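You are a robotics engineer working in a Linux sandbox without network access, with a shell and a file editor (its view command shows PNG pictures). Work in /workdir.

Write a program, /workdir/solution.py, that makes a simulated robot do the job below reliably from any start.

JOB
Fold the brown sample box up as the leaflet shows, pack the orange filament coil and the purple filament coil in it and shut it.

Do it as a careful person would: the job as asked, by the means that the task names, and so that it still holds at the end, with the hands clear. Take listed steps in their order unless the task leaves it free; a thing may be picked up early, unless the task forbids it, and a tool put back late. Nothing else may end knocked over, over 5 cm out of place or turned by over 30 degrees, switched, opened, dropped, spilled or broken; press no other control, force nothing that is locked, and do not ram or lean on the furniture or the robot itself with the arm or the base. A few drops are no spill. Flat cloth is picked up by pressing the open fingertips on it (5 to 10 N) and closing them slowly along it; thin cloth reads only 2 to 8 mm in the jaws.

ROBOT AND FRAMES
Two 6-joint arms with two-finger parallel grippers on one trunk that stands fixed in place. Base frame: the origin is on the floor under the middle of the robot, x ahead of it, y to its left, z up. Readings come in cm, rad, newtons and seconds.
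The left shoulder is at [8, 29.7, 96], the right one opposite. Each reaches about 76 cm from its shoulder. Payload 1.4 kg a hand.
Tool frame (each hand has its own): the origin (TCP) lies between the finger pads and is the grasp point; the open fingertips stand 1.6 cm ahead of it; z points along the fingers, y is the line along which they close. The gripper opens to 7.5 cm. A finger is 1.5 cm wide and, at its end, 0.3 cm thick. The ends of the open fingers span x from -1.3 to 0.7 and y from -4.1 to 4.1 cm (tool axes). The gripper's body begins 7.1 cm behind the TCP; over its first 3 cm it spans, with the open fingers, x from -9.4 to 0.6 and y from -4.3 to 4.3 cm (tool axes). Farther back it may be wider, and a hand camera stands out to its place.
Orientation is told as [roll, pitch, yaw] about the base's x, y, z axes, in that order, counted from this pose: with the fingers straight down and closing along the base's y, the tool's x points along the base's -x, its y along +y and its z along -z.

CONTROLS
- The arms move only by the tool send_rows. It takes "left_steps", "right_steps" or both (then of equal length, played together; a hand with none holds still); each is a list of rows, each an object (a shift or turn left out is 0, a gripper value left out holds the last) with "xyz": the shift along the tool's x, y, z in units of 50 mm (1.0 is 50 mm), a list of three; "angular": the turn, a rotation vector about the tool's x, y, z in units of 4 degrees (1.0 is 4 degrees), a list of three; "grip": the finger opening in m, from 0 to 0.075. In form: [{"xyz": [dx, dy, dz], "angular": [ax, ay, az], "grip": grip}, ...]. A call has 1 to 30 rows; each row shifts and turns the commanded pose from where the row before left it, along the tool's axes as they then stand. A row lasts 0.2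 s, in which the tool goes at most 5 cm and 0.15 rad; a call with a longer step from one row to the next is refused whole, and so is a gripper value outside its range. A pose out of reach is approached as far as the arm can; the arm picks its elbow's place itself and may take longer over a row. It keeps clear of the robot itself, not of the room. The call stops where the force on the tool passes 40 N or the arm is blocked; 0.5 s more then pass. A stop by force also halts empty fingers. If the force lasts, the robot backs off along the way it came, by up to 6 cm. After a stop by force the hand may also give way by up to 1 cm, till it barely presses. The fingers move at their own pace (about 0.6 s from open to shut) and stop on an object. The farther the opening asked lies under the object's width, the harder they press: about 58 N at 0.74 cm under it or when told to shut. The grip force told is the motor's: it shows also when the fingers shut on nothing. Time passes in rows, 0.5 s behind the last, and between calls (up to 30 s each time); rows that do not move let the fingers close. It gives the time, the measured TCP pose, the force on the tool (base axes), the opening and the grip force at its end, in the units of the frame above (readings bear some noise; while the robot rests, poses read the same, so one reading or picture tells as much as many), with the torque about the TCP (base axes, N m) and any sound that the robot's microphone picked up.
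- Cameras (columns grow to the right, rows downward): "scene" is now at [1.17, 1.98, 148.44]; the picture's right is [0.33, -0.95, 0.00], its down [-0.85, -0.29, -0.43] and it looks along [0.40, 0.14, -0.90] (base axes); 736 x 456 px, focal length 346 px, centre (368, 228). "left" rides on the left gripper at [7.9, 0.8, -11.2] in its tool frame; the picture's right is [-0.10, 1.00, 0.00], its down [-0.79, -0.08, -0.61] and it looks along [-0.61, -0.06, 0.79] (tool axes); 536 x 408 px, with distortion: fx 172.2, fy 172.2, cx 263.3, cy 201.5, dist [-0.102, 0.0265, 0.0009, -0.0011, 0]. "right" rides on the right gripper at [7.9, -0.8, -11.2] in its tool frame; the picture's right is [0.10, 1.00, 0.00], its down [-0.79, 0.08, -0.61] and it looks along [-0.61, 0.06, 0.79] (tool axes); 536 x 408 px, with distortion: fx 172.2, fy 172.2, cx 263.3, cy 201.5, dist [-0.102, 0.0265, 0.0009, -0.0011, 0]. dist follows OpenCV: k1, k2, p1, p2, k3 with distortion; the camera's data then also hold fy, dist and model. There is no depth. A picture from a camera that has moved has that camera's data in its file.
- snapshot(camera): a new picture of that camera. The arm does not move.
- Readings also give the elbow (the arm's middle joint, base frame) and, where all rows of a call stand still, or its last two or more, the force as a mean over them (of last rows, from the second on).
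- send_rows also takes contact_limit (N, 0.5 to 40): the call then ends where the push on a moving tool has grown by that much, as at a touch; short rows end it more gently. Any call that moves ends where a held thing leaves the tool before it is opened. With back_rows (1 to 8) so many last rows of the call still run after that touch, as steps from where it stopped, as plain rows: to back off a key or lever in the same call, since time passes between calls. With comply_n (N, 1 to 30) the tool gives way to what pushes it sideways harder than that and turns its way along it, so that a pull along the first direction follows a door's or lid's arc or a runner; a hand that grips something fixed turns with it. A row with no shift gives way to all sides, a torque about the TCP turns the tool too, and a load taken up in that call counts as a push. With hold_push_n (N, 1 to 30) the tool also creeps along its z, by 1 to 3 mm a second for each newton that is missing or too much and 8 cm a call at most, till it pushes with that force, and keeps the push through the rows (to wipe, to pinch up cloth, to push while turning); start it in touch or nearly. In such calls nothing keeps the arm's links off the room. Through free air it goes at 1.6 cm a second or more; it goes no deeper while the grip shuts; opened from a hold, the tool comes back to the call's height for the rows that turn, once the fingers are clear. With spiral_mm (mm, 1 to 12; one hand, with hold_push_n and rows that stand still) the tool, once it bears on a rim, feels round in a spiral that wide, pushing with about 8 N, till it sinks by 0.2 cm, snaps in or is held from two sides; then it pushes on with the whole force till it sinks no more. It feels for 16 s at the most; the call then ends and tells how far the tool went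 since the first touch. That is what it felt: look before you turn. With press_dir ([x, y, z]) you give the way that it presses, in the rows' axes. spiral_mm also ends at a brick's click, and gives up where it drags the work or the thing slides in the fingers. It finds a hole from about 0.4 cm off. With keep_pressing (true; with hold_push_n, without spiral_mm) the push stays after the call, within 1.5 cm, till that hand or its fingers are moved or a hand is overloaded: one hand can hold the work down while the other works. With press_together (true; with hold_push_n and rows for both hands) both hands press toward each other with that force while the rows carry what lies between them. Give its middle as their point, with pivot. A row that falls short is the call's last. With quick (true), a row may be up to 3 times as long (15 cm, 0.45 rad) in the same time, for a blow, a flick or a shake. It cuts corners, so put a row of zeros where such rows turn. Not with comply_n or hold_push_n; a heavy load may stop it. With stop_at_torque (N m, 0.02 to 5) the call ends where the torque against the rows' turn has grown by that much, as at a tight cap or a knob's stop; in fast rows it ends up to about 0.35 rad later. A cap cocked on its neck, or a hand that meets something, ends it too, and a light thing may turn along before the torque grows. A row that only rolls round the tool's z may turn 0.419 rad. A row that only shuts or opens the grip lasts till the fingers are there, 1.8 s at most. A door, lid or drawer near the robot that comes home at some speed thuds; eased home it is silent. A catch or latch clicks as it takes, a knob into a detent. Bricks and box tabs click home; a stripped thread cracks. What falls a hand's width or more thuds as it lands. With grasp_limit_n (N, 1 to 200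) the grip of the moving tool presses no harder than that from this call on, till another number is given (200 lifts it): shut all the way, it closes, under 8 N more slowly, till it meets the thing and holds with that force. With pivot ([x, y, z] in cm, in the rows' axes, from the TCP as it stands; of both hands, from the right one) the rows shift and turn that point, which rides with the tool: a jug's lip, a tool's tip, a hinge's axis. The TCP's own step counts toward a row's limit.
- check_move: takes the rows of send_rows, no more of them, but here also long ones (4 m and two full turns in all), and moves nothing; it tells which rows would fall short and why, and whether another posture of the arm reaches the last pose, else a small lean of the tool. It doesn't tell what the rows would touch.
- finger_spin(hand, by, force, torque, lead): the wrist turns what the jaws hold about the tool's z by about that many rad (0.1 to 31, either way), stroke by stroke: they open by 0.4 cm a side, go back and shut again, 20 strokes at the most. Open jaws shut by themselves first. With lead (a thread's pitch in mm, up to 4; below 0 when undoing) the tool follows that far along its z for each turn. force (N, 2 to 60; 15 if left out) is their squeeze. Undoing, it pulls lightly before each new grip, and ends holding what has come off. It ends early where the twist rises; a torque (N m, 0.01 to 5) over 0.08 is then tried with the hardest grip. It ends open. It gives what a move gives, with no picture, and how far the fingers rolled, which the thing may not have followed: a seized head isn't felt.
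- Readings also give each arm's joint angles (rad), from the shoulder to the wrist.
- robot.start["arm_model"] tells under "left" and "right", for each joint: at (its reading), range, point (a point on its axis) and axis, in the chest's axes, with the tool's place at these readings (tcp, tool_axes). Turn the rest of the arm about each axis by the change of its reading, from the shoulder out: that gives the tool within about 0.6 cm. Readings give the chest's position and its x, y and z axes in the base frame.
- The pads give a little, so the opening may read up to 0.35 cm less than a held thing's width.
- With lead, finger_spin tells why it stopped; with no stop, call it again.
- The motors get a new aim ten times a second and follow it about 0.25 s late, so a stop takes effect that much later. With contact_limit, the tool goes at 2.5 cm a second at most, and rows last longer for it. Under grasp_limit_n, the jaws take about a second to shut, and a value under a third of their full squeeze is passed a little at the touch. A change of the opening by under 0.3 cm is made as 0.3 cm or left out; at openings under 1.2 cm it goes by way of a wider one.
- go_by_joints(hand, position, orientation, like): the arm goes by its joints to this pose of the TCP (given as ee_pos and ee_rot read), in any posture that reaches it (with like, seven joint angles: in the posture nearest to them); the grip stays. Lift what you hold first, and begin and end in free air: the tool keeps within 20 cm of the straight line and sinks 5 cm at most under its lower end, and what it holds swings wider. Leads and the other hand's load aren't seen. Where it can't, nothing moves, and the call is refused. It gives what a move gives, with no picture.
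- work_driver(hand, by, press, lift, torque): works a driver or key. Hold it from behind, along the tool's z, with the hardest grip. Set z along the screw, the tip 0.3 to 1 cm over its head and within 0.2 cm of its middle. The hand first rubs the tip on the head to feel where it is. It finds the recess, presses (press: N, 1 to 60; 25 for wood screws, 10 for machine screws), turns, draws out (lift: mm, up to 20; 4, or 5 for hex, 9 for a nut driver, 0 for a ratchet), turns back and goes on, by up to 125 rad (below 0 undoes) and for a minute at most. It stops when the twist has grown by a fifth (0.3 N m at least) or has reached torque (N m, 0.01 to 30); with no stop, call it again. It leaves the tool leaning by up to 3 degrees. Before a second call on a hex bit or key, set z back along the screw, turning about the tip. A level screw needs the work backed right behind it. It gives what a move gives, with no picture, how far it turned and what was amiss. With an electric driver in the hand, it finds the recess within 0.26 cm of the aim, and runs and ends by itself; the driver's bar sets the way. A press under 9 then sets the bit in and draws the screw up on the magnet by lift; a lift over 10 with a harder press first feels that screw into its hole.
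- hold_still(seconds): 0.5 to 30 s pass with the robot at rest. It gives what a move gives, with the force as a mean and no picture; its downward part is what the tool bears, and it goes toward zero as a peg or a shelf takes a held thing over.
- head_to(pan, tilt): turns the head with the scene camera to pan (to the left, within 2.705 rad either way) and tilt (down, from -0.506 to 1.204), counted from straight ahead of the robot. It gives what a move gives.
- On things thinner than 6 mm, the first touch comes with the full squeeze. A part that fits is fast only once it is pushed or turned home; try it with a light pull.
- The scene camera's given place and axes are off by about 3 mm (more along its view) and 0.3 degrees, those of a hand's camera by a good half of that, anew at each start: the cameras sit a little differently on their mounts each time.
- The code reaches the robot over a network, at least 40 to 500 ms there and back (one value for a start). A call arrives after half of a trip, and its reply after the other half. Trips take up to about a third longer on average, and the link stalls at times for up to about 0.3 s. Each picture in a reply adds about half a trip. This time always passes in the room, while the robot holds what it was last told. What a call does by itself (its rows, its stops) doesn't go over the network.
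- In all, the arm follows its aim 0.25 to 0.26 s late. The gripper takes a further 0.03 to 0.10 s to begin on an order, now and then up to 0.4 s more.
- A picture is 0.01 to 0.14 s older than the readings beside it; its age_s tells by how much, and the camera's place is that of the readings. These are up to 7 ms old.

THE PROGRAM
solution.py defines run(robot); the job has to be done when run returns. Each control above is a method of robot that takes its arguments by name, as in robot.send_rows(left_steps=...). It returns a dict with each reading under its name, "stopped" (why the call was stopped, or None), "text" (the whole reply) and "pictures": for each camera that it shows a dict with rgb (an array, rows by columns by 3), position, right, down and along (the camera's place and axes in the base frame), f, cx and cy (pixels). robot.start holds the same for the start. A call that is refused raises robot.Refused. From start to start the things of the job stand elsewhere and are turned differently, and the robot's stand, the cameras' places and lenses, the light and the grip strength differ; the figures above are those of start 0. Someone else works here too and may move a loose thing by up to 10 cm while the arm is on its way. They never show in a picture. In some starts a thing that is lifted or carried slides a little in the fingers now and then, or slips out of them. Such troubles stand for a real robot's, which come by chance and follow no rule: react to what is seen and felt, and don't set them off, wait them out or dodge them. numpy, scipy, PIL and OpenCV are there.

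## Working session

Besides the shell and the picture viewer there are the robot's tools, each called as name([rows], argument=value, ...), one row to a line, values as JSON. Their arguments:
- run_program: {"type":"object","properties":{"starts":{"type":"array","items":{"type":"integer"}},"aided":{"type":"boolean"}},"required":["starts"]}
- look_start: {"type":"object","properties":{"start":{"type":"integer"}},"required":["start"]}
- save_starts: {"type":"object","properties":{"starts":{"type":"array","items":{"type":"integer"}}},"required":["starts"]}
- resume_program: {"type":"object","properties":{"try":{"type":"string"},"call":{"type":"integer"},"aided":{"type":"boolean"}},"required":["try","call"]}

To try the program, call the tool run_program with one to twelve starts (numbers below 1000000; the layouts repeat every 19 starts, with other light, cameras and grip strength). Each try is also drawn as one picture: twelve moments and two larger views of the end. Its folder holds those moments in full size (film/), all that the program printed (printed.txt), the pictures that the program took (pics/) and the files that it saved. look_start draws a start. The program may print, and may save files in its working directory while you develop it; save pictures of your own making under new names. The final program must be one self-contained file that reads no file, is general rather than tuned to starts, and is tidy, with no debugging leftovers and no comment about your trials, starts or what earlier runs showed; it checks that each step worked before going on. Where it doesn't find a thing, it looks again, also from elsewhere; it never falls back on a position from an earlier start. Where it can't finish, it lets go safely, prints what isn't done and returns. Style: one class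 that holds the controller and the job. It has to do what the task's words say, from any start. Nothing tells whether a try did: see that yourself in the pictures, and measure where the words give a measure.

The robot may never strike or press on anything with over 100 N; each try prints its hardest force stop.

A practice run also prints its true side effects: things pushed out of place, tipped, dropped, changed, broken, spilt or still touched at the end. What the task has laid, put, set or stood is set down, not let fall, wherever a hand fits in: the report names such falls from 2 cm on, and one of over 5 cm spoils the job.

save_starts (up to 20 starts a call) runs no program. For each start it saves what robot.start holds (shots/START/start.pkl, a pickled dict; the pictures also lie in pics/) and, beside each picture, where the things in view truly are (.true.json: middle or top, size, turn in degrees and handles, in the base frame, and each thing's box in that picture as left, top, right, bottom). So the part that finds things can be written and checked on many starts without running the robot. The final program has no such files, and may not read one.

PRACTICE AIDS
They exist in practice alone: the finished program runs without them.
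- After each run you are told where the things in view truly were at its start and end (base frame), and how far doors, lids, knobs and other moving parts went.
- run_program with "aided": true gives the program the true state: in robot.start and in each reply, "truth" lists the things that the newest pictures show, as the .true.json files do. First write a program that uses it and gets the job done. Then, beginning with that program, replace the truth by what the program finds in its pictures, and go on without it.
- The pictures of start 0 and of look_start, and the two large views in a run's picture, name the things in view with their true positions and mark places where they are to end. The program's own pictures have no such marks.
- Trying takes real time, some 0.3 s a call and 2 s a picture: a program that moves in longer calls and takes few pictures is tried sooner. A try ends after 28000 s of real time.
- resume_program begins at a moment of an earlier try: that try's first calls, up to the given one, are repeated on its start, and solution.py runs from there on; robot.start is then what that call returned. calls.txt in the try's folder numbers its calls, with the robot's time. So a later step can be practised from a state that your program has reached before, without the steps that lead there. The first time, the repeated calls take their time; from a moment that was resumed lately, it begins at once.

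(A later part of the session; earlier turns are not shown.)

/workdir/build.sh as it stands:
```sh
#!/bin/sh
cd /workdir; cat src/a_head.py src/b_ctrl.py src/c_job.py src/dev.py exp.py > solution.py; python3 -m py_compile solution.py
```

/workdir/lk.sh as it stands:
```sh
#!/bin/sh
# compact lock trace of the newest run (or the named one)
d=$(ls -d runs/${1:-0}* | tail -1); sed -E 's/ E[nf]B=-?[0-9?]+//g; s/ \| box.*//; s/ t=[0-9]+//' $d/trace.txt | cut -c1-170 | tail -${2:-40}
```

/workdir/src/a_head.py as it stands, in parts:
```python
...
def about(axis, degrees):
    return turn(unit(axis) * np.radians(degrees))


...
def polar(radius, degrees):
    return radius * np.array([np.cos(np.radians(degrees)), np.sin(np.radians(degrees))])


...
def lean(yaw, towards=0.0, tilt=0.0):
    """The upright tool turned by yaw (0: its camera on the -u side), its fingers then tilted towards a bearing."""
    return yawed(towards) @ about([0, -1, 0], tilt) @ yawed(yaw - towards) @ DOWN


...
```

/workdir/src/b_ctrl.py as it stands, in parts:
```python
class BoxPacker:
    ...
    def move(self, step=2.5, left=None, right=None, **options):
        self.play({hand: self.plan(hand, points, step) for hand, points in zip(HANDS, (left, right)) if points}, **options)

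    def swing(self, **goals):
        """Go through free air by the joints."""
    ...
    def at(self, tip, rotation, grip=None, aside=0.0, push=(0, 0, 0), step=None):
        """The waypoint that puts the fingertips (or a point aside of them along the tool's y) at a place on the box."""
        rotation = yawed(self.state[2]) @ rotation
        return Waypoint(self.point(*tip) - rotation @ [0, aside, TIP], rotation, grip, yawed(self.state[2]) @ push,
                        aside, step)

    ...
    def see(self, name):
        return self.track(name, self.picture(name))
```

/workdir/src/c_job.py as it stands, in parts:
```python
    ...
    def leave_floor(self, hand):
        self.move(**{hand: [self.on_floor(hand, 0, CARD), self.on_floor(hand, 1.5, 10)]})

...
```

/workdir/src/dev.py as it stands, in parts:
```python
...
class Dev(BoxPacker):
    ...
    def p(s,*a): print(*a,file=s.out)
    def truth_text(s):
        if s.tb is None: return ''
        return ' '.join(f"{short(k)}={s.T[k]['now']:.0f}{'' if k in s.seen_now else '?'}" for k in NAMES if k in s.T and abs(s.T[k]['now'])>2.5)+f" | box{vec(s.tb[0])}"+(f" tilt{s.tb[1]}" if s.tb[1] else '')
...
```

```bash
cd /workdir; ./lk.sh 0 70 | grep -v "^  File\|^    \|^Trace"
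```

```text
RESUMED ('033_start31', 148) ee diff ['(0,0.01,0.01)', '(-0.01,0.03,0.01)']
#149 L(1.0,4.0,10.0) d(0.4,-0.1,0) F(-1,-1,-3) g0.0 front=25 top=51 inner=36 Sn=82 EnF=82 Sf=78 EfF=79
#150 L(0.2,8.3,10.0) d(-0.4,0.2,-0.3) F(-4,2,0) g7.5 front=25 top=51 inner=36 Sn=82 EnF=82 Sf=78 EfF=79
#151 see left share 0.70 (0.1s) est front=25 top=51 inner=36 Sn=82 EnF=82 Sf=78 EfF=79 (38.9,9.5,-0.4) TRUE front=25 top=51 inner=36 Sn=82 EnF=82 Sf=78 EfF=79
#152 L(0,8.5,6.2) d(0.1,0.8,-0.3) F(0,2,11) g7.5 front=25 top=51 inner=36 Sn=84 EnF=82 Sf=83 EfF=79
#153 L(0,8.5,5.7) d(0,1.8,-0.6) F(-1,2,16) g5.8 front=16 top=51 inner=36 back=5 Sn=90 EnF=82 Sf=89 EfF=79
#154 L(0,8.5,5.6) d(0,1.8,-0.7) F(1,2,20) g5.4 front=14 top=51 inner=36 back=5 Sn=90 EnF=82 Sf=90 EfF=79
#155 R(-0.1,-16.9,1.4) d(-0.8,-0.1,-0.3) F(4,-1,-4) g0.2 front=14 top=51 inner=36 back=5 Sn=90 EnF=82 Sf=90 EfF=79
#156 R(0,-12.5,1.6) d(0,0.1,0.2) F(-4,-3,3) g0.2 front=17 top=51 inner=37 back=6 Sn=89 EnF=82 Sf=89 EfF=80
#157 R(0,-10.9,3.3) d(-0.4,0.2,-0.2) F(0,-1,-4) g2.0 front=34 top=51 inner=37 back=10 Sn=88 EnF=82 Sf=87 EfF=81
#158 R(0,-8.9,5.2) d(-0.4,0.2,-0.3) F(-1,-2,-4) g4.0 front=29 top=52 inner=37 back=24 Sn=82 EnF=82 Sf=82 EfF=81
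#159 R(0,-7.1,6.8) d(-0.4,0.6,0.4) F(0,-1,-4) g6.2 front=28 top=52 inner=37 back=42 Sn=76 EnF=82 Sf=77 EfF=81
#160 R(0,-6.9,5.7) d(-0.4,0.6,0.1) F(-1,0,-3) g4.3 front=26 top=52 inner=37? back=57 Sn=72 EnF=82 Sf=76 EfF=81
#161 R(0,-6.9,5.2) d(-2.3,-2.2,-2.8) F(-5,-4,1) g4.0 front=26 top=53 inner=37? back=57 Sn=72 EnF=82 Sf=76 EfF=81
#162 R(0,-6.9,4.5) d(-3.1,-3.7,-3.9) F(-5,-5,1) g3.7 front=25 top=53? inner=37? back=57 Sn=72 EnF=82 Sf=76 EfF=81
#163 R(0,-6.9,3.8) d(-2.8,-4.2,-3.7) F(-5,-6,3) g3.7 front=25 top=53? inner=37? back=58 Sn=72 EnF=82 Sf=76 EfF=81
   TEXT the right forearm leant on something, up to 10 N
#164 R(0,-7.0,3.0) d(-2.2,-4.4,-3.0) F(-6,-9,4) g3.4 front=26 top=53? inner=37? back=59 Sn=71 EnF=82 Sf=76 EfF=81
   TEXT the right forearm leant on something, up to 10 N
#165 R(0,-7.1,2.5) d(-2.0,-4.3,-2.5) F(-1,-5,7) g2.8 front=26 top=53? inner=37? back=59 Sn=71 EnF=82 Sf=76 EfF=81
   TEXT the right forearm leant on something, up to 9 N
#166 R(0,-7.4,2.1) d(-1.9,-3.9,-2.2) F(4,1,13) g2.0 front=25 top=53? inner=37? back=59 Sn=71 EnF=82 Sf=76 EfF=81
   TEXT the right forearm leant on something, up to 7 N
#167 R(0,-7.7,1.7) d(-1.9,-3.3,-1.9) F(4,1,14) g1.4 front=21 top=53? inner=37? back=60 Sn=71 EnF=82 Sf=76 EfF=81
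   TEXT the right forearm leant on something, up to 6 N
#168 R(0,-7.8,1.4) d(-1.9,-2.9,-1.7) F(1,0,15) g1.0 front=18 top=53? inner=37? back=61 Sn=71 EnF=82 Sf=76 EfF=81
   TEXT the right forearm leant on something, up to 7 N
#169 R(0,-7.9,1.2) d(-1.9,-2.3,-1.6) F(3,2,20) g0.0 front=15 top=53? inner=37? back=61 Sn=70 EnF=82 Sf=76 EfF=81
   TEXT the left forearm leant on something, up to 5 N
front=15 top=53? inner=37? back=61 Sn=70 EnF=82 Sf=76 EfF=81
   TEXT the left forearm leant on something, up to 8 N
#171 R(0,-7.5,2.3) d(-1.7,-3.1,-1.3) F(0,-3,-4) g3.0 front=6 top=53? inner=37? back=62 lid=4 Sn=70 EnF=82 Sf=76 EfF=81
   TEXT the left forearm leant on something, up to 7 N
#172 R(0,-7.5,9.0) d(0,0,0.4) F(0,-1,-3) g3.0 front=24 top=64 inner=48 back=63 Sn=63 EnF=83 Sf=77 EfF=84
#173 L(0,8.5,10.0) d(0,0,-0.2) F(0,1,-1) g5.8 front=21 top=50 inner=37 back=37 Sn=66 EnF=63 Sf=77 EfF=63
```

```bash
cd /workdir && cat > exp.py <<'EOF'
RESUME=('033_start31',148)
def experiment(d):
    s=d; U=0
    def straddle(outer, span, grip=None, push=(0, 0), step=None, pitch=-10):
        gap = np.hypot(*span)
        point = s.at((U, *outer), lean(0, 90, np.degrees(np.arctan2(span[1], span[0])))@about([0,1,0],pitch),
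                        gap if grip is None else grip, -gap / 2, (0, *push), step)
        return point._replace(aside=0.0)
    def two(outer,inner,push): return straddle(outer,np.subtract(inner,outer),None,push,0.4)
    def ears(v,w,gap,press=0,step=None): return s.at((0,v,w),lean(-90,-90,10),gap,0,(0,-0.12*press,-press),step)
    s.move(right=[straddle((-17, 1.3), polar(0.3, 55))])
    s.move(right=[straddle(outer, polar(gap, 55), None, (push, 0), 0.8) for outer, gap, push in (((-12.6, 1.5), 0.3, 1), ((-11.5, 2.5), 0.3, 2), ((-10.0, 3.4), 0.3, 2), ((-8.6, 3.6), 0.3, 4))])
    s.now=s.robot.hold_still(seconds=1)
    s.move(right=[straddle((-12.5, 3), polar(0.3, 55))])
    s.leave_floor('left')
    s.swing(left=ears(8.3,10,7.5)); s.see('left')
    s.move(left=[ears(8.2,7.2,7.5),ears(8.2,6.2,7.5,0,.5),ears(8.0,6.2,7.5,6,.5)])
    s.move(left=[ears(7.3,6.0,6.8,10,.2),ears(6.7,5.7,6,14,.2)],sliding=True)
    s.move(left=[ears(6.5,5.6,5.8,18,.2)],sliding=True)
    for outer, gap, push in (((-11.0, 3.2), 2, 1), ((-10.0, 3.8), 4, 2), ((-8.9, 4.2), 6.2, 2)):
        s.move(right=[straddle(outer, polar(gap, 55), None, (push, -1), 0.8)])
    if s.T['back']['now']>15: return
    for o,i,push in (((-8.7,4.3),(-5.6,7.0),(2,0)),((-8.7,4.3),(-5.6,6.0),(1,-8)),((-8.7,4.0),(-5.6,5.0),(0,-12)),((-8.7,3.6),(-5.6,4.0),(0,-14)),
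                     ((-8.7,3.0),(-5.6,3.0),(0,-14)),((-8.5,2.5),(-5.9,2.5),(0,-14)),((-8.4,2.1),(-6.4,2.1),(0,-14)),((-8.4,1.7),(-6.9,1.7),(0,-14)),((-8.35,1.4),(-7.3,1.4),(0,-14))):
        s.move(right=[two(o,i,push)], sliding=True)
    s.move(right=[straddle((-8.35, 1.2), (1, 0), 0, (0, -18))]*3, sliding=True, grasp_limit_n=12)
    s.now=s.robot.hold_still(seconds=1); s.p(s.truth_text())
    s.move(right=[straddle((-9.0, 2.3), (3, 0))], grasp_limit_n=200)
    s.move(right=[straddle((-9.0, 9), (3, 0))])
    s.move(left=[ears(7,5.7,5.8),ears(7,10,5.8)])
EOF
./build.sh
```

```text
(no output)
```

resume_program(try="033_start31", call=148, aided=true)

```text
start 31: the program ran to its end; ended at 421 s after 23 calls; force stops 0; side effects: sample box inner is still touched; sample box right back ear is still touched; sample box left back ear is still touched; picture: runs/038_start31/film.png
truly, at the start (base frame, cm): brown sample box middle [36.4, 14.1, 74.2], turned -5.0 degrees; orange filament coil middle [32.3, -21.4, 74.8], turned 78.0 degrees; brown sample box inside top [36.4, 14.3, 74.3], turned -5.0 degrees; purple filament coil middle [61.8, -16.3, 74.8], turned -154.0 degrees; brown sample box left side middle [25.9, 15.0, 74.2], turned to -0.0 degrees (shut 90.0, open 0.0); brown sample box left front ear middle [25.0, 4.3, 74.2], turned to 0.0 degrees (shut 90.0, open 0.0); brown sample box front wall middle [35.5, 3.1, 74.2], turned to 0.0 degrees (shut 90.0, open 0.0); brown sample box left back ear middle [26.8, 25.7, 74.2], turned to -0.0 degrees (shut 90.0, open 0.0); brown sample box back wall middle [37.3, 25.2, 74.2], turned to -0.1 degrees (shut 90.0, open 0.0); brown sample box wall top middle [35.2, -0.1, 74.2], turned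 to -0.0 degrees (shut 90.0, open 0.0); brown sample box right side middle [46.9, 13.3, 74.2], turned to -0.0 degrees (shut 90.0, open 0.0); brown sample box inner wall middle [35.0, -3.3, 74.2], turned to -0.0 degrees (shut 90.0, open 0.0); brown sample box right front ear middle [46.0, 2.5, 74.2], turned to 0.0 degrees (shut 90.0, open 0.0); brown sample box right back ear middle [47.8, 24.0, 74.2], turned to -0.0 degrees (shut 90.0, open 0.0); brown sample box lid middle [38.2, 35.7, 74.2], turned to 0.0 degrees (shut 90.0, open 0.0); brown sample box left lid wing middle [28.8, 36.8, 74.2], turned to -0.0 degrees (shut 90.0, open 0.0)
truly, at the end (base frame, cm): brown sample box middle [37.7, 12.5, 74.1], turned 1.0 degrees; orange filament coil middle [32.3, -21.4, 74.8], turned 78.0 degrees; brown sample box inside top [37.7, 12.7, 74.3], turned 1.0 degrees; purple filament coil middle [61.8, -16.3, 74.8], turned -154.0 degrees; brown sample box wall top middle [37.8, 2.8, 79.7], turned to 92.7 degrees (shut 90.0, open 0.0); brown sample box inner wall middle [37.7, 5.9, 80.3], turned to 7.4 degrees (shut 90.0, open 0.0); brown sample box front wall middle [37.8, 3.4, 76.9], turned to 70.7 degrees (shut 90.0, open 0.0); brown sample box left back ear middle [31.5, 18.0, 77.3], turned to 140.5 degrees (shut 90.0, open 0.0); brown sample box right front ear middle [42.8, 5.5, 77.3], turned to 103.3 degrees (shut 90.0, open 0.0); brown sample box right back ear middle [43.5, 18.3, 77.2], turned to 135.9 degrees (shut 90.0, open 0.0); brown sample box left front ear middle [32.4, 5.8, 77.4], turned to 113.3 degrees (shut 90.0, open 0.0); brown sample box left side middle [29.7, 12.4, 77.0], turned to 82.9 degrees (shut 90.0, open 0.0); brown sample box back wall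 middle [37.5, 23.6, 74.1], turned to 0.0 degrees (shut 90.0, open 0.0); brown sample box right side middle [45.6, 12.6, 77.1], turned to 85.2 degrees (shut 90.0, open 0.0); brown sample box lid middle [37.4, 34.2, 74.1], turned to -0.0 degrees (shut 90.0, open 0.0); brown sample box left lid wing middle [28.0, 34.4, 74.2], turned to 0.2 degrees (shut 90.0, open 0.0)
truly, parts that move: brown sample box left side turns from 90 (shut) to 0 (open) degrees: -0 at the start, -0 to 92.1 on the way, 82.9 at the end; brown sample box left front ear turns from 90 (shut) to 0 (open) degrees: 0 at the start, 0 to 121 on the way, 113.3 at the end; brown sample box front wall turns from 90 (shut) to 0 (open) degrees: 0 at the start, 0 to 93.3 on the way, 70.7 at the end; brown sample box left back ear turns from 90 (shut) to 0 (open) degrees: -0 at the start, -0 to 140.5 on the way, 140.5 at the end; brown sample box back wall turns from 90 (shut) to 0 (open) degrees: -0.1 at the start, -0.1 to 0.2 on the way, 0 at the end; brown sample box wall top turns from 90 (shut) to 0 (open) degrees: -0 at the start, -0 to 93.6 on the way, 92.7 at the end; brown sample box right side turns from 90 (shut) to 0 (open) degrees: -0 at the start, -0 to 92 on the way, 85.2 at the end; brown sample box inner wall turns from 90 (shut) to 0 (open) degrees: -0 at the start, -0 to 44.6 on the way, 7.4 at the end
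EXCEPTION
```

```bash
cd /workdir; ./lk.sh 0 70 | grep -v "^  File\|^    \|^Trace"
```

```text
RESUMED ('033_start31', 148) ee diff ['(0,0.01,0.01)', '(-0.01,0.03,0.01)']
#149 R(-0.1,-16.9,1.4) d(-0.9,-0.2,-0.3) F(4,0,-3) g0.2 front=25 top=51 inner=36 Sn=82 EnF=82 Sf=78 EfF=79
#150 R(0,-8.5,3.7) d(-0.2,0.4,1.6) F(-3,-8,2) g0.2 front=93 top=45 inner=37 Sn=81 EnF=113 Sf=80 EfF=111
#152 R(0,-12.4,3.1) d(-0.4,-0.2,0.1) F(2,2,-2) g0.2 front=49 top=51 inner=37 Sn=81 EnF=82 Sf=80 EfF=83
#153 L(1.0,4.0,10.0) d(0.3,0.1,0.1) F(0,-1,-2) g0.0 front=49 top=51 inner=37 Sn=81 EnF=82 Sf=80 EfF=83
#154 L(0.2,8.2,10.0) d(-0.3,0.3,-0.1) F(-6,2,0) g7.5 front=49 top=51 inner=37 Sn=81 EnF=82 Sf=80 EfF=83
#155 see left share 0.65 (0.1s) est front=25 top=51 inner=36 Sn=82 EnF=82 Sf=78 EfF=79 (38.9,9.5,-0.5) TRUE front=49 top=51 inner=37 Sn=81 EnF=82 Sf=80 EfF=83
#156 L(0,8.0,6.2) d(0.2,0.1,0) F(2,2,11) g7.5 front=48 top=51 inner=37 Sn=81 EnF=82 Sf=84 EfF=83
#157 L(0,6.7,5.7) d(0.4,-1.2,-0.5) F(-2,0,16) g6.0 front=46 top=51 inner=37 Sn=92 EnF=88 Sf=92 EfF=88
#158 L(0,6.5,5.6) d(0.3,-1.2,-0.6) F(-2,2,19) g5.7 front=46 top=51 inner=37 Sn=92 EnF=88 Sf=92 EfF=88
#159 R(0,-10.4,4.0) d(-0.8,-0.5,-0.8) F(-1,-3,-3) g2.0 front=70 top=51 inner=37 Sn=92 EnF=89 Sf=92 EfF=89
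#160 R(0,-8.9,5.4) d(-0.8,-0.9,-1.8) F(-1,-4,-6) g3.9 front=90 top=52 inner=37 Sn=92 EnF=90 Sf=92 EfF=90
#161 R(0,-7.1,6.7) d(-0.7,-0.2,-1.0) F(0,-1,-4) g6.2 front=49 top=54 inner=38 Sn=80 EnF=82 Sf=82 EfF=83
#162 R(0,-7.1,5.7) d(-0.5,0.5,-0.1) F(-1,-1,-4) g4.1 front=58 top=58 inner=42 Sn=76 EnF=82 Sf=80 EfF=83
#163 R(0,-7.1,5.2) d(-0.5,0.4,0.5) F(-4,-3,10) g3.6 front=61 top=57 inner=43 Sn=76 EnF=87 Sf=80 EfF=83
#164 R(0,-7.1,4.5) d(-0.7,0.5,1.3) F(-4,-3,17) g3.3 front=62 top=57 inner=43 Sn=77 EnF=91 Sf=80 EfF=84
#165 R(0,-7.1,3.8) d(-0.6,1.7,2.1) F(-3,-2,21) g3.3 front=73 top=57 inner=44 Sn=79 EnF=108 Sf=80 EfF=101
   TEXT the right forearm leant on something, up to 6 N
#166 R(0,-7.1,3.0) d(-0.7,2.4,2.8) F(-5,-4,20) g3.2 front=78 top=56 inner=44 Sn=81 EnF=117 Sf=82 EfF=109
   TEXT the right forearm leant on something, up to 7 N
#167 R(0,-7.2,2.5) d(-0.6,2.3,3.2) F(-3,-3,24) g2.7 front=78 top=56 inner=45 Sn=82 EnF=118 Sf=82 EfF=109
   TEXT the right forearm leant on something, up to 5 N
#168 R(0,-7.4,2.1) d(-0.7,2.2,3.4) F(-1,0,29) g2.1 front=79 top=68 inner=31 Sn=83 EnF=120 Sf=84 EfF=112
#169 R(0,-7.7,1.7) d(-0.5,2.2,3.5) F(0,0,29) g1.6 front=78 top=81 inner=16 Sn=83 EnF=121 Sf=84 EfF=113
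#170 R(0,-7.8,1.4) d(-0.5,2.3,3.6) F(-2,0,29) g1.2 front=78 top=91 inner=5 Sn=83 EnF=121 Sf=85 EfF=113
   TEXT stopped in row 3 (right hand): the arm was blocked (forearm on the other arm); CMD=MEAS
#171 R(-0.2,-5.6,6.0) d(0,0,0) F(-1,-2,7) g0.0 front=71 top=94 inner=6 Sn=83 EnF=113 Sf=85 EfF=104
<run_path>.Halted: stopped in row 3 (right hand): the arm was blocked (forearm on the other arm); the commanded pose is now the measured one
```

```bash
cd /workdir && grep -o "^#1[56][0-9] \|EnB=[0-9]*\|EfB=[0-9]*\|box.*" runs/038_start31/trace.txt | tr '\n' ' ' | sed 's/#/\n#/g' | head -16; ls runs/038_start31/film
```

```text
EnB=79 EfB=82 box(38.9,9.5,-0.4) 
#150  EnB=79 EfB=82 box(38.9,9.6,-0.4) 
#152  EnB=79 EfB=82 box(38.9,9.6,0) 
#153  EnB=79 EfB=82 box(38.9,9.5,0) 
#154  EnB=79 EfB=82 box(38.9,9.5,0) 
#155  EnB=79 EfB=82 EnB=79 EfB=82 box(38.9,9.5,0) 
#156  EnB=79 EfB=84 box(39.1,9.5,-0.4) 
#157  EnB=112 EfB=125 box(39.1,9.5,-0.4) 
#158  EnB=115 EfB=127 box(39.1,9.5,-0.4) 
#159  EnB=115 EfB=128 box(39.1,9.5,-0.4) 
#160  EnB=116 EfB=128 box(39.1,9.5,-0.4) 
#161  EnB=129 EfB=138 box(37.5,12.3,0) 
#162  EnB=126 EfB=136 box(37.6,12.4,0.5) 
#163  EnB=126 EfB=136 box(37.6,12.5,0.5) 
#164  EnB=126 EfB=136 box(37.6,12.5,0.5) 
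#165  EnB=129 EfB=136 box(37.6,12.5,0.5) 
00_378s.png
01_378s.png
02_399s.png
03_399s.png
04_399s.png
05_399s.png
06_421s.png
07_421s.png
08_421s.png
09_421s.png
10_421s.png
11_421s.png
```

View /workdir/runs/038_start31/film.png

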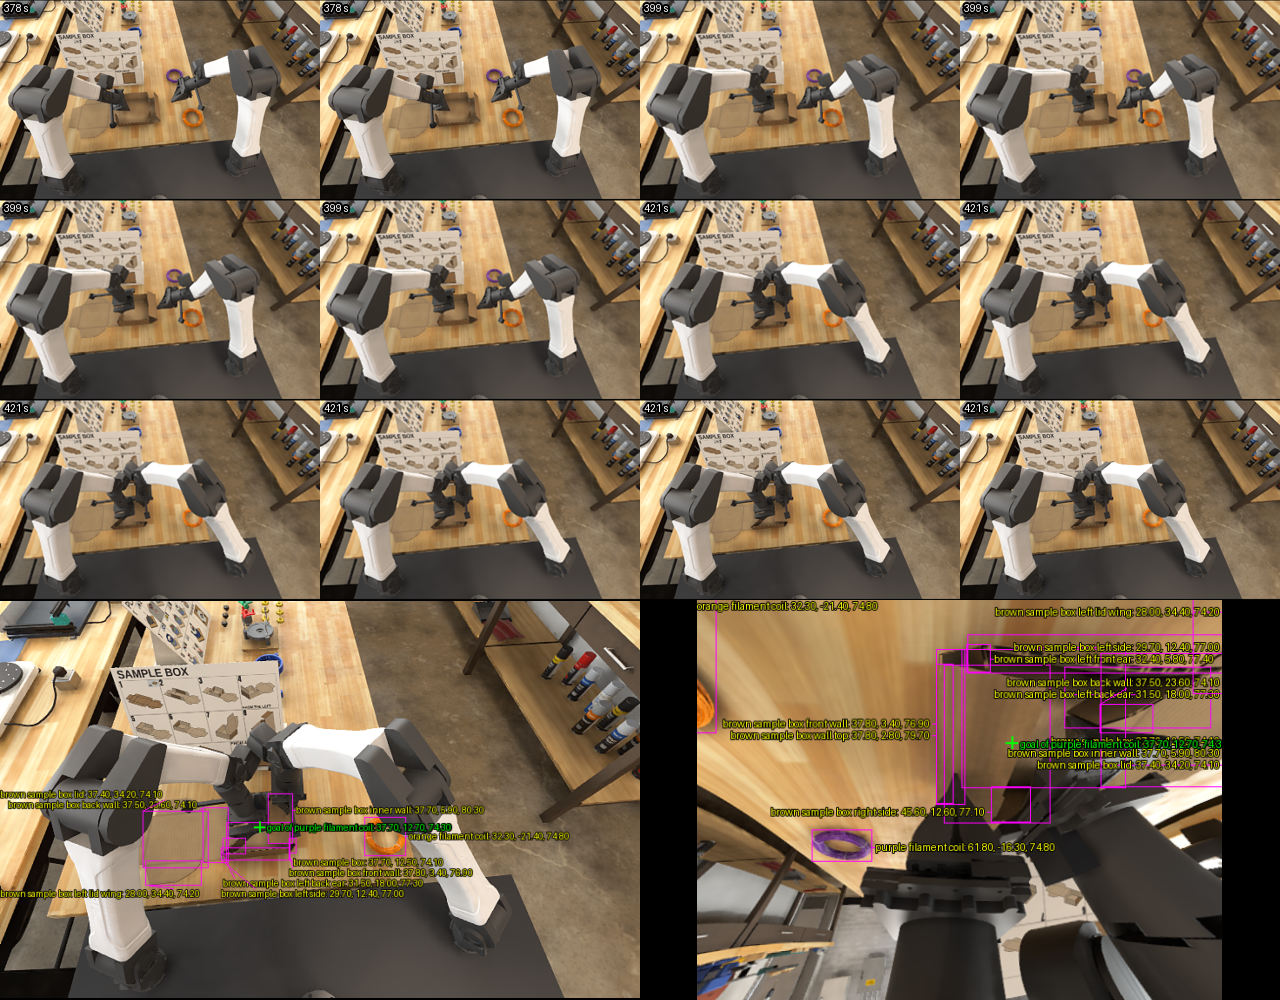

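```bash
cd /workdir && ls && wc -l src/*.py exp.py && cat exp.py
```

```text
__pycache__
an.py
build.sh
c_job_033.py
c_job_034.py
cal.pkl
cal.py
cal2.pkl
cal2.py
cal3.py
exp.py
exp_026.py
exp_029.py
exp_033.py
feas.py
fr.py
geo.py
kin.py
lag.py
lay.py
ld.py
lib0.py
lib1.py
lk.sh
mont.py
outl.py
pics
runs
shots
solution.py
src
start0
tab.py
tr.py
tr.sh
trk.py
v
vis0.py
  308 src/a_head.py
  305 src/b_ctrl.py
  331 src/c_job.py
  109 src/dev.py
   30 exp.py
 1083 total
RESUME=('033_start31',148)
def experiment(d):
    s=d; U=0
    def straddle(outer, span, grip=None, push=(0, 0), step=None, pitch=-10):
        gap = np.hypot(*span)
        point = s.at((U, *outer), lean(0, 90, np.degrees(np.arctan2(span[1], span[0])))@about([0,1,0],pitch),
                        gap if grip is None else grip, -gap / 2, (0, *push), step)
        return point._replace(aside=0.0)
    def two(outer,inner,push): return straddle(outer,np.subtract(inner,outer),None,push,0.4)
    def ears(v,w,gap,press=0,step=None): return s.at((0,v,w),lean(-90,-90,10),gap,0,(0,-0.12*press,-press),step)
    s.move(right=[straddle((-17, 1.3), polar(0.3, 55))])
    s.move(right=[straddle(outer, polar(gap, 55), None, (push, 0), 0.8) for outer, gap, push in (((-12.6, 1.5), 0.3, 1), ((-11.5, 2.5), 0.3, 2), ((-10.0, 3.4), 0.3, 2), ((-8.6, 3.6), 0.3, 4))])
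    s.now=s.robot.hold_still(seconds=1)
    s.move(right=[straddle((-12.5, 3), polar(0.3, 55))])
    s.leave_floor('left')
    s.swing(left=ears(8.3,10,7.5)); s.see('left')
    s.move(left=[ears(8.2,7.2,7.5),ears(8.2,6.2,7.5,0,.5),ears(8.0,6.2,7.5,6,.5)])
    s.move(left=[ears(7.3,6.0,6.8,10,.2),ears(6.7,5.7,6,14,.2)],sliding=True)
    s.move(left=[ears(6.5,5.6,5.8,18,.2)],sliding=True)
    for outer, gap, push in (((-11.0, 3.2), 2, 1), ((-10.0, 3.8), 4, 2), ((-8.9, 4.2), 6.2, 2)):
        s.move(right=[straddle(outer, polar(gap, 55), None, (push, -1), 0.8)])
    if s.T['back']['now']>15: return
    for o,i,push in (((-8.7,4.3),(-5.6,7.0),(2,0)),((-8.7,4.3),(-5.6,6.0),(1,-8)),((-8.7,4.0),(-5.6,5.0),(0,-12)),((-8.7,3.6),(-5.6,4.0),(0,-14)),
                     ((-8.7,3.0),(-5.6,3.0),(0,-14)),((-8.5,2.5),(-5.9,2.5),(0,-14)),((-8.4,2.1),(-6.4,2.1),(0,-14)),((-8.4,1.7),(-6.9,1.7),(0,-14)),((-8.35,1.4),(-7.3,1.4),(0,-14))):
        s.move(right=[two(o,i,push)], sliding=True)
    s.move(right=[straddle((-8.35, 1.2), (1, 0), 0, (0, -18))]*3, sliding=True, grasp_limit_n=12)
    s.now=s.robot.hold_still(seconds=1); s.p(s.truth_text())
    s.move(right=[straddle((-9.0, 2.3), (3, 0))], grasp_limit_n=200)
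    s.move(right=[straddle((-9.0, 9), (3, 0))])
    s.move(left=[ears(7,5.7,5.8),ears(7,10,5.8)])
```

```bash
cd /workdir && cat src/a_head.py
```

```text
"""Fold a flat mailer box, pack two filament coils in it and shut it.

Lengths are in cm. The box frame has its origin on the table under the middle of the box's floor:
u runs towards the far side wall, v towards the lid, w up. Side -1 is near the robot, side +1 far.
"""
import re
from collections import namedtuple
from contextlib import suppress
from types import SimpleNamespace

import cv2
import numpy as np
from scipy.spatial.transform import Rotation

TABLE = 74.0
CARD = 0.3
TIP = 1.6  # the fingertips stand this far ahead of the TCP
HANDS = ("left", "right")
DOWN = np.diag([-1.0, 1.0, -1.0])
JOINTS = [0, 1, 3, 4, 5, 6]


def unit(vector):
    vector = np.asarray(vector, float)
    return vector / np.maximum(np.linalg.norm(vector, axis=-1, keepdims=True), 1e-9)


def turn(rotvec):
    """The rotation matrix of a rotation vector."""
    return cv2.Rodrigues(np.asarray(rotvec, float))[0]


def rotvec(matrix):
    return Rotation.from_matrix(matrix).as_rotvec()


def about(axis, degrees):
    return turn(unit(axis) * np.radians(degrees))


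def yawed(degrees):
    return about([0, 0, 1], degrees)


def polar(radius, degrees):
    return radius * np.array([np.cos(np.radians(degrees)), np.sin(np.radians(degrees))])


def steps(start, end, most):
    """Evenly spaced values after start up to end, at most so far apart."""
    return np.linspace(start, end, int(abs(end - start) / most) + 2)[1:]


def nearest_rotation(matrix):
    left, _, right = np.linalg.svd(np.asarray(matrix, float))
    return left @ right


def box_panels():
    """name: (parent, a point on the crease, the crease's axis, outline), all on the flat blank."""
    def mirrored(half):
        return half + [(-u, v) for u, v in reversed(half)]

    panels = {
        "floor": (None, (0, 0), (1, 0), mirrored([(7.65, -8.15), (7.65, 8.15)])),
        "front": ("floor", (0, -8.15), (-1, 0), mirrored([(7.65, -13.96), (7.65, -8.15)])),
        "top": ("front", (0, -13.96), (-1, 0), mirrored([(7.35, -14.64), (7.35, -13.96)])),
        "inner": ("top", (0, -14.64), (-1, 0), mirrored([(7.15, -20.25), (7.3, -14.64)])),
        "back": ("floor", (0, 8.15), (1, 0), mirrored([(7.65, 8.15), (7.65, 13.97)])),
        "lid": ("back", (0, 13.97), (1, 0), mirrored([(7.2, 13.97), (7.2, 29.29)])),
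        "flap": ("lid", (0, 29.29), (1, 0), mirrored([(6.75, 29.29), (5.6, 34.3)])),
    }
    side = [(7.65, -7.82), (13.45, -7.82), (13.45, 7.82), (7.65, 7.82)]
    ear = [(7.95, 7.82), (13.25, 7.82), (13.25, 12.1), (12.2, 13.72), (7.95, 13.72)]
    wing = [(7.2, 14.55), (8.2, 14.7), (9.3, 15.4), (10.9, 17.4), (12.2, 19.9), (12.2, 26.6), (7.2, 28.6)]
    for s in (-1, 1):
        panels["side", s] = ("floor", (7.65 * s, 0), (0, -s), [(s * u, v) for u, v in side])
        panels["wing", s] = ("lid", (7.2 * s, 0), (0, -s), [(s * u, v) for u, v in wing])
        for end in (-1, 1):
            panels["ear", s, end] = (("side", s), (0, 7.82 * end), (end, 0), [(s * u, end * v) for u, v in ear])
    return panels


PANELS = box_panels()


def panel_frames(folds):
    """name: (rotation, shift) that carry a point of the flat blank's mid-plane into the box frame."""
    frames = {None: (np.eye(3), np.array([0, 0, CARD / 2]))}
    for name, (parent, point, axis, _) in PANELS.items():
        rotation, shift = frames[parent]
        fold = about([*axis, 0], folds.get(name, 0.0))
        point = np.array([*point, 0.0])
        frames[name] = (rotation @ fold, shift + rotation @ (point - fold @ point))
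    return frames


def panel_sides(name):
    """The start, end and outward normal of each side of a panel's outline."""
    corners = np.array(PANELS[name][3], float)
    ends = np.roll(corners, -1, 0)
    normals = unit((ends - corners)[:, ::-1])  * [1, -1]
    normals *= np.sign(((corners - corners.mean(0)) * normals).sum(1))[:, None]
    return corners, ends, normals


def edge_samples(spacing):
    """Points along cut edges and creases: panel, point, direction, outward normal, is a crease."""
    def on_crease(name, point):
        _, origin, axis, outline = PANELS[name]
        off = np.subtract(outline + [point], origin)
        across, along = off @ [axis[1], -axis[0]], off @ axis
        hinged = along[:-1][np.abs(across[:-1]) < 0.01]
        return name != "floor" and abs(across[-1]) < 0.01 and hinged.min() < along[-1] < hinged.max()

    found = []
    for index, name in enumerate(PANELS):
        children = [child for child in PANELS if PANELS[child][0] == name]
        for start, end, normal in zip(*panel_sides(name)):
            length = np.linalg.norm(end - start)
            count = int(length / spacing)
            for part in (np.arange(count) + 0.5) / max(count, 1):
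                point = start + part * (end - start)
                if not any(on_crease(child, point) for child in children):
                    found.append((index, [*point, 0], [*unit(end - start), 0], [*normal, 0], on_crease(name, point)))
    return [np.array(column) for column in zip(*found)]


SIDES = {name: panel_sides(name) for name in PANELS}
SAMPLES = edge_samples(0.9)
NAMES = list(PANELS)
CARRIED = np.eye(len(NAMES), dtype=bool)  # [panel, crease]: folding that crease moves that panel
for _index, _name in enumerate(NAMES[1:], 1):
    CARRIED[_index] |= CARRIED[NAMES.index(PANELS[_name][0])]

# The estimate: the box's x, y and yaw, the folds (degrees), and for each arm its errors
# (six joint zeros in rad, the base's shift, the camera's shift on its mount), then the head camera's shift and turn.
BOX = slice(0, 3)
FOLDS = slice(3, 3 + len(NAMES))
ERRORS = {"left": slice(FOLDS.stop, FOLDS.stop + 12), "right": slice(FOLDS.stop + 12, FOLDS.stop + 24)}
HEAD = slice(FOLDS.stop + 24, FOLDS.stop + 30)
SIZE = HEAD.stop
JOINT_FRICTION = np.array([0.006, 0.020, 0.016, 0.032, 0.016, 0.019])  # rad that a joint trails its command
JOINT_STIFFNESS = np.array([8000, 8000, 8000, 760, 760, 760])  # N cm per rad
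Waypoint = namedtuple("Waypoint", "position rotation grip push aside step")
Row = namedtuple("Row", "joints grip push aside miss")

# Where the left hand works on the panels that it raises from the table: a point on the crease, the bearing
# away from it, the panel's width, the tool's yaw, and how far the tool may roll there.
Crease = namedtuple("Crease", "place bearing width yaw roll")
CREASES = {"flap": Crease((0, 29.29), 90, 5.0, 0, 60), "inner": Crease((-2, -14.55), -90, 5.7, 0, 45),
           **{("side", s): Crease((7.65 * s, 3), 90 - 90 * s, 5.8, -90, 55) for s in (-1, 1)},
           **{("wing", s): Crease((7.2 * s, 23), 90 - 90 * s, 5.0, -90, 60) for s in (-1, 1)}}


def camera_of(picture):
    axes = nearest_rotation(np.array([picture["right"], picture["down"], picture["along"]]).T)
    return SimpleNamespace(position=np.array(picture["position"], float), axes=axes, f=picture["f"],
                           centre=np.array([picture["cx"], picture["cy"]]), rgb=picture["rgb"],
                           dist=np.array(picture.get("dist", np.zeros(5)), float))


def project(camera, points):
    local = (points - camera.position) @ camera.axes
    depth = np.maximum(local[..., 2], 1e-3)
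    x, y = local[..., 0] / depth, local[..., 1] / depth
    r2 = np.minimum(x * x + y * y, 20)
    k1, k2, p1, p2, k3 = camera.dist
    gain = 1 + r2 * (k1 + r2 * (k2 + r2 * k3))
    return camera.centre + camera.f * np.stack([x * gain + 2 * p1 * x * y + p2 * (r2 + 2 * x * x),
                                                y * gain + 2 * p2 * x * y + p1 * (r2 + 2 * y * y)], -1)


def colour_features(rgb):
    """Brightness, redness and greenness on a log scale, so that the light's strength drops out."""
    log = np.log(cv2.GaussianBlur(rgb.astype(np.float32), (0, 0), 0.6) + 12)
    red, green, blue = cv2.split(log)
    return cv2.merge([(red + green + blue) / 3, 2 * (red - blue), 3 * green - 1.5 * (red + blue)])


def placed_panels(state):
    """Rotation and shift of every panel in the base frame."""
    frames = panel_frames(dict(zip(NAMES, state[FOLDS])))
    yaw = yawed(state[2])
    return (np.array([yaw @ frames[name][0] for name in NAMES]),
            np.array([yaw @ frames[name][1] + [state[0], state[1], TABLE] for name in NAMES]))


def edge_profiles(camera, features, state, reach, panels=None):
    """For each edge sample in view: how much the picture looks like that edge, reach pixels to either side."""
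    rotations, shifts = placed_panels(state)
    chosen = slice(None) if panels is None else panels[SAMPLES[0]]
    panel, point, along, outward, crease = (column[chosen] for column in SAMPLES)
    point, along, outward = (np.einsum("nij,nj->ni", rotations[panel], v) for v in (point, along, outward))
    point += shifts[panel]
    view = unit(camera.position - point)
    distance = np.linalg.norm(camera.position - point, axis=1)
    seen = view @ camera.axes[:, 2] < -0.3
    for index, name in enumerate(NAMES):
        start, eye = (point - shifts[index]) @ rotations[index], (camera.position - shifts[index]) @ rotations[index]
        part = start[:, 2] / (start[:, 2] - eye[2] + 1e-9)
        hit = start[:, :2] + part[:, None] * (eye[:2] - start[:, :2])
        corners, _, normals = SIDES[name]
        inside = ((hit[:, None] - corners) * normals).sum(2).max(1) < 0.3
        seen &= ~(inside & (np.abs(start[:, 2]) > 0.2) & (part > 0) & (part < 1) & (panel != index))
    face = rotations[panel][:, :, 2]
    rim = point + face * np.sign((face * view).sum(1))[:, None] * CARD / 2
    point = np.where((((outward * view).sum(1) > 0) & ~crease)[:, None], point, rim)
    pixel = project(camera, point)
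    seen &= (pixel > 5).all(1) & (pixel < np.array(features.shape[1::-1]) - 5).all(1)
    if seen.sum() < 3:
        return None
    panel, point, along, outward, crease, rim, pixel, distance = (
        v[seen] for v in (panel, point, along, outward, crease, rim, pixel, distance))
    tangent = unit(project(camera, point + 0.1 * along) - pixel)
    normal = tangent[:, ::-1] * [1, -1]
    normal *= np.sign(((project(camera, point + 0.1 * outward) - pixel) * normal).sum(1) + 1e-9)[:, None]
    thickness = np.abs(((project(camera, rim) - pixel) * normal).sum(1))
    scale = np.clip(0.13 * camera.f / distance, 0.75, 2.0)
    offsets = np.arange(-reach, reach + 0.01, 0.5)
    smear = (np.linspace(-2.4, 2.4, 5) * scale[:, None])[:, None, :, None] * tangent[:, None, None]

    def colours(aside):
        grid = pixel[:, None, None] + (offsets + aside[:, None])[:, :, None, None] * normal[:, None, None] + smear
        taken = cv2.remap(features, grid.reshape(len(pixel), -1, 2).astype(np.float32), None, cv2.INTER_LINEAR,
                          borderMode=cv2.BORDER_REPLICATE)
        return taken.reshape(len(pixel), len(offsets), 5, 3).mean(2)

    inner, middle, outer = (colours(k * (thickness + 1.5 * scale)) for k in (-1, 0, 1))
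    before, after = colours(-3 * scale)[..., 0], colours(3 * scale)[..., 0]
    cut = np.linalg.norm(inner - outer, axis=2) + 2 * np.maximum(np.minimum(inner, outer) - middle, 0)[..., 0]
    groove = 2.5 * np.maximum((before + after) / 2 - middle[..., 0] - np.abs(before - after) / 4, 0)
    flat = crease & (np.abs(state[FOLDS])[panel] < 20)
    response = np.sqrt(np.where(flat[:, None], groove, cut)) * ((inner[..., 1] > 0.25) & (outer[..., 1] > 0.15))
    slope = np.stack([((project(camera, point + 0.01 * e) - pixel) * normal).sum(1) / 0.01 for e in np.eye(3)], 1)
    hinges = [(shifts[i] + rotations[i] @ [*PANELS[name][1], 0], rotations[i] @ [*PANELS[name][2], 0])
              for i, name in enumerate(NAMES)]
    by_state = np.zeros((len(pixel), FOLDS.stop))
    by_state[:, :2] = slope[:, :2]
    by_state[:, 2] = np.radians(np.cross(point - [state[0], state[1], 0], slope)[:, 2])
    for index, (origin, axis) in enumerate(hinges[1:], 1):
        by_state[:, FOLDS.start + index] = np.radians(np.cross(point - origin, slope) @ axis) * CARRIED[panel, index]
    by_camera = -np.hstack([slope, np.cross(point - camera.position, slope)])
    return SimpleNamespace(panel=panel, pixel=pixel, normal=normal, offsets=offsets, response=response,
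                           by_state=by_state, by_camera=by_camera)


def arm_of(start, hand):
    model, chest = start["arm_model"][hand], np.array(start["chest position"])
    return SimpleNamespace(at=np.array(model["at"])[JOINTS], limits=np.array(model["range"])[JOINTS],
                           points=np.array(model["point"])[JOINTS] + chest, axes=unit(np.array(model["axis"])[JOINTS]),
                           tcp=np.array(model["tcp"]) + chest, tool=nearest_rotation(np.array(model["tool_axes"]).T))


def forward(arm, joints):
    """The TCP, the tool's axes, and a point on and the direction of each joint's axis."""
    rotation, shift, points, axes = np.eye(3), np.zeros(3), [], []
    for point, axis, angle in zip(arm.points, arm.axes, joints - arm.at):
        points.append(rotation @ point + shift)
        axes.append(rotation @ axis)
        rotation = rotation @ turn(axis * angle)
        shift = points[-1] - rotation @ point
    return rotation @ arm.tcp + shift, rotation @ arm.tool, np.array(points), np.array(axes)


def jacobian(point, points, axes):
    arms = point - points
    return np.vstack([(axes[:, [1, 2, 0]] * arms[:, [2, 0, 1]] - axes[:, [2, 0, 1]] * arms[:, [1, 2, 0]]).T, axes.T])


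def inverse(arm, position, rotation, joints, low, high):
    """Joint angles between low and high for a pose, and by how much (cm) they miss it."""
    weights = np.array([1, 1, 1, 12, 12, 12])
    for _ in range(40):
        tcp, tool, points, axes = forward(arm, joints)
        error = np.r_[position - tcp, cv2.Rodrigues(rotation @ tool.T)[0][:, 0]] * weights
        if error @ error < 1e-4:
            break
        slope = jacobian(tcp, points, axes) * weights[:, None]
        step = np.linalg.solve(slope.T @ slope + 0.5 * np.eye(6), slope.T @ error)
        stuck = ((joints <= low) & (step < 0)) | ((joints >= high) & (step > 0))
        if stuck.any():
            slope[:, stuck] = 0
            step = np.linalg.solve(slope.T @ slope + 0.5 * np.eye(6), slope.T @ error)
        if np.abs(step).max() < 2e-4:
            break
        joints = np.clip(joints + step * min(1, 0.4 / np.abs(step).max()), low, high)
    return joints, np.linalg.norm(error)


def sag(arm, joints):
    """How far the hand's weight bends the wrist joints beyond their readings."""
    _, tool, points, axes = forward(arm, joints)
    moment = np.cross(points[5] - points, [0, 0, -1.0]) + np.cross(2.2 * tool[:, 2], [0, 0, -1.0])
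    return (moment * axes).sum(1) * [0, 0, 0, 0.0025, 0.0025, 0]


def lean(yaw, towards=0.0, tilt=0.0):
    """The upright tool turned by yaw (0: its camera on the -u side), its fingers then tilted towards a bearing."""
    return yawed(towards) @ about([0, -1, 0], tilt) @ yawed(yaw - towards) @ DOWN


class Halted(Exception):
    """A move ended before its last row."""


class Stuck(Exception):
    """The job cannot go on."""
```

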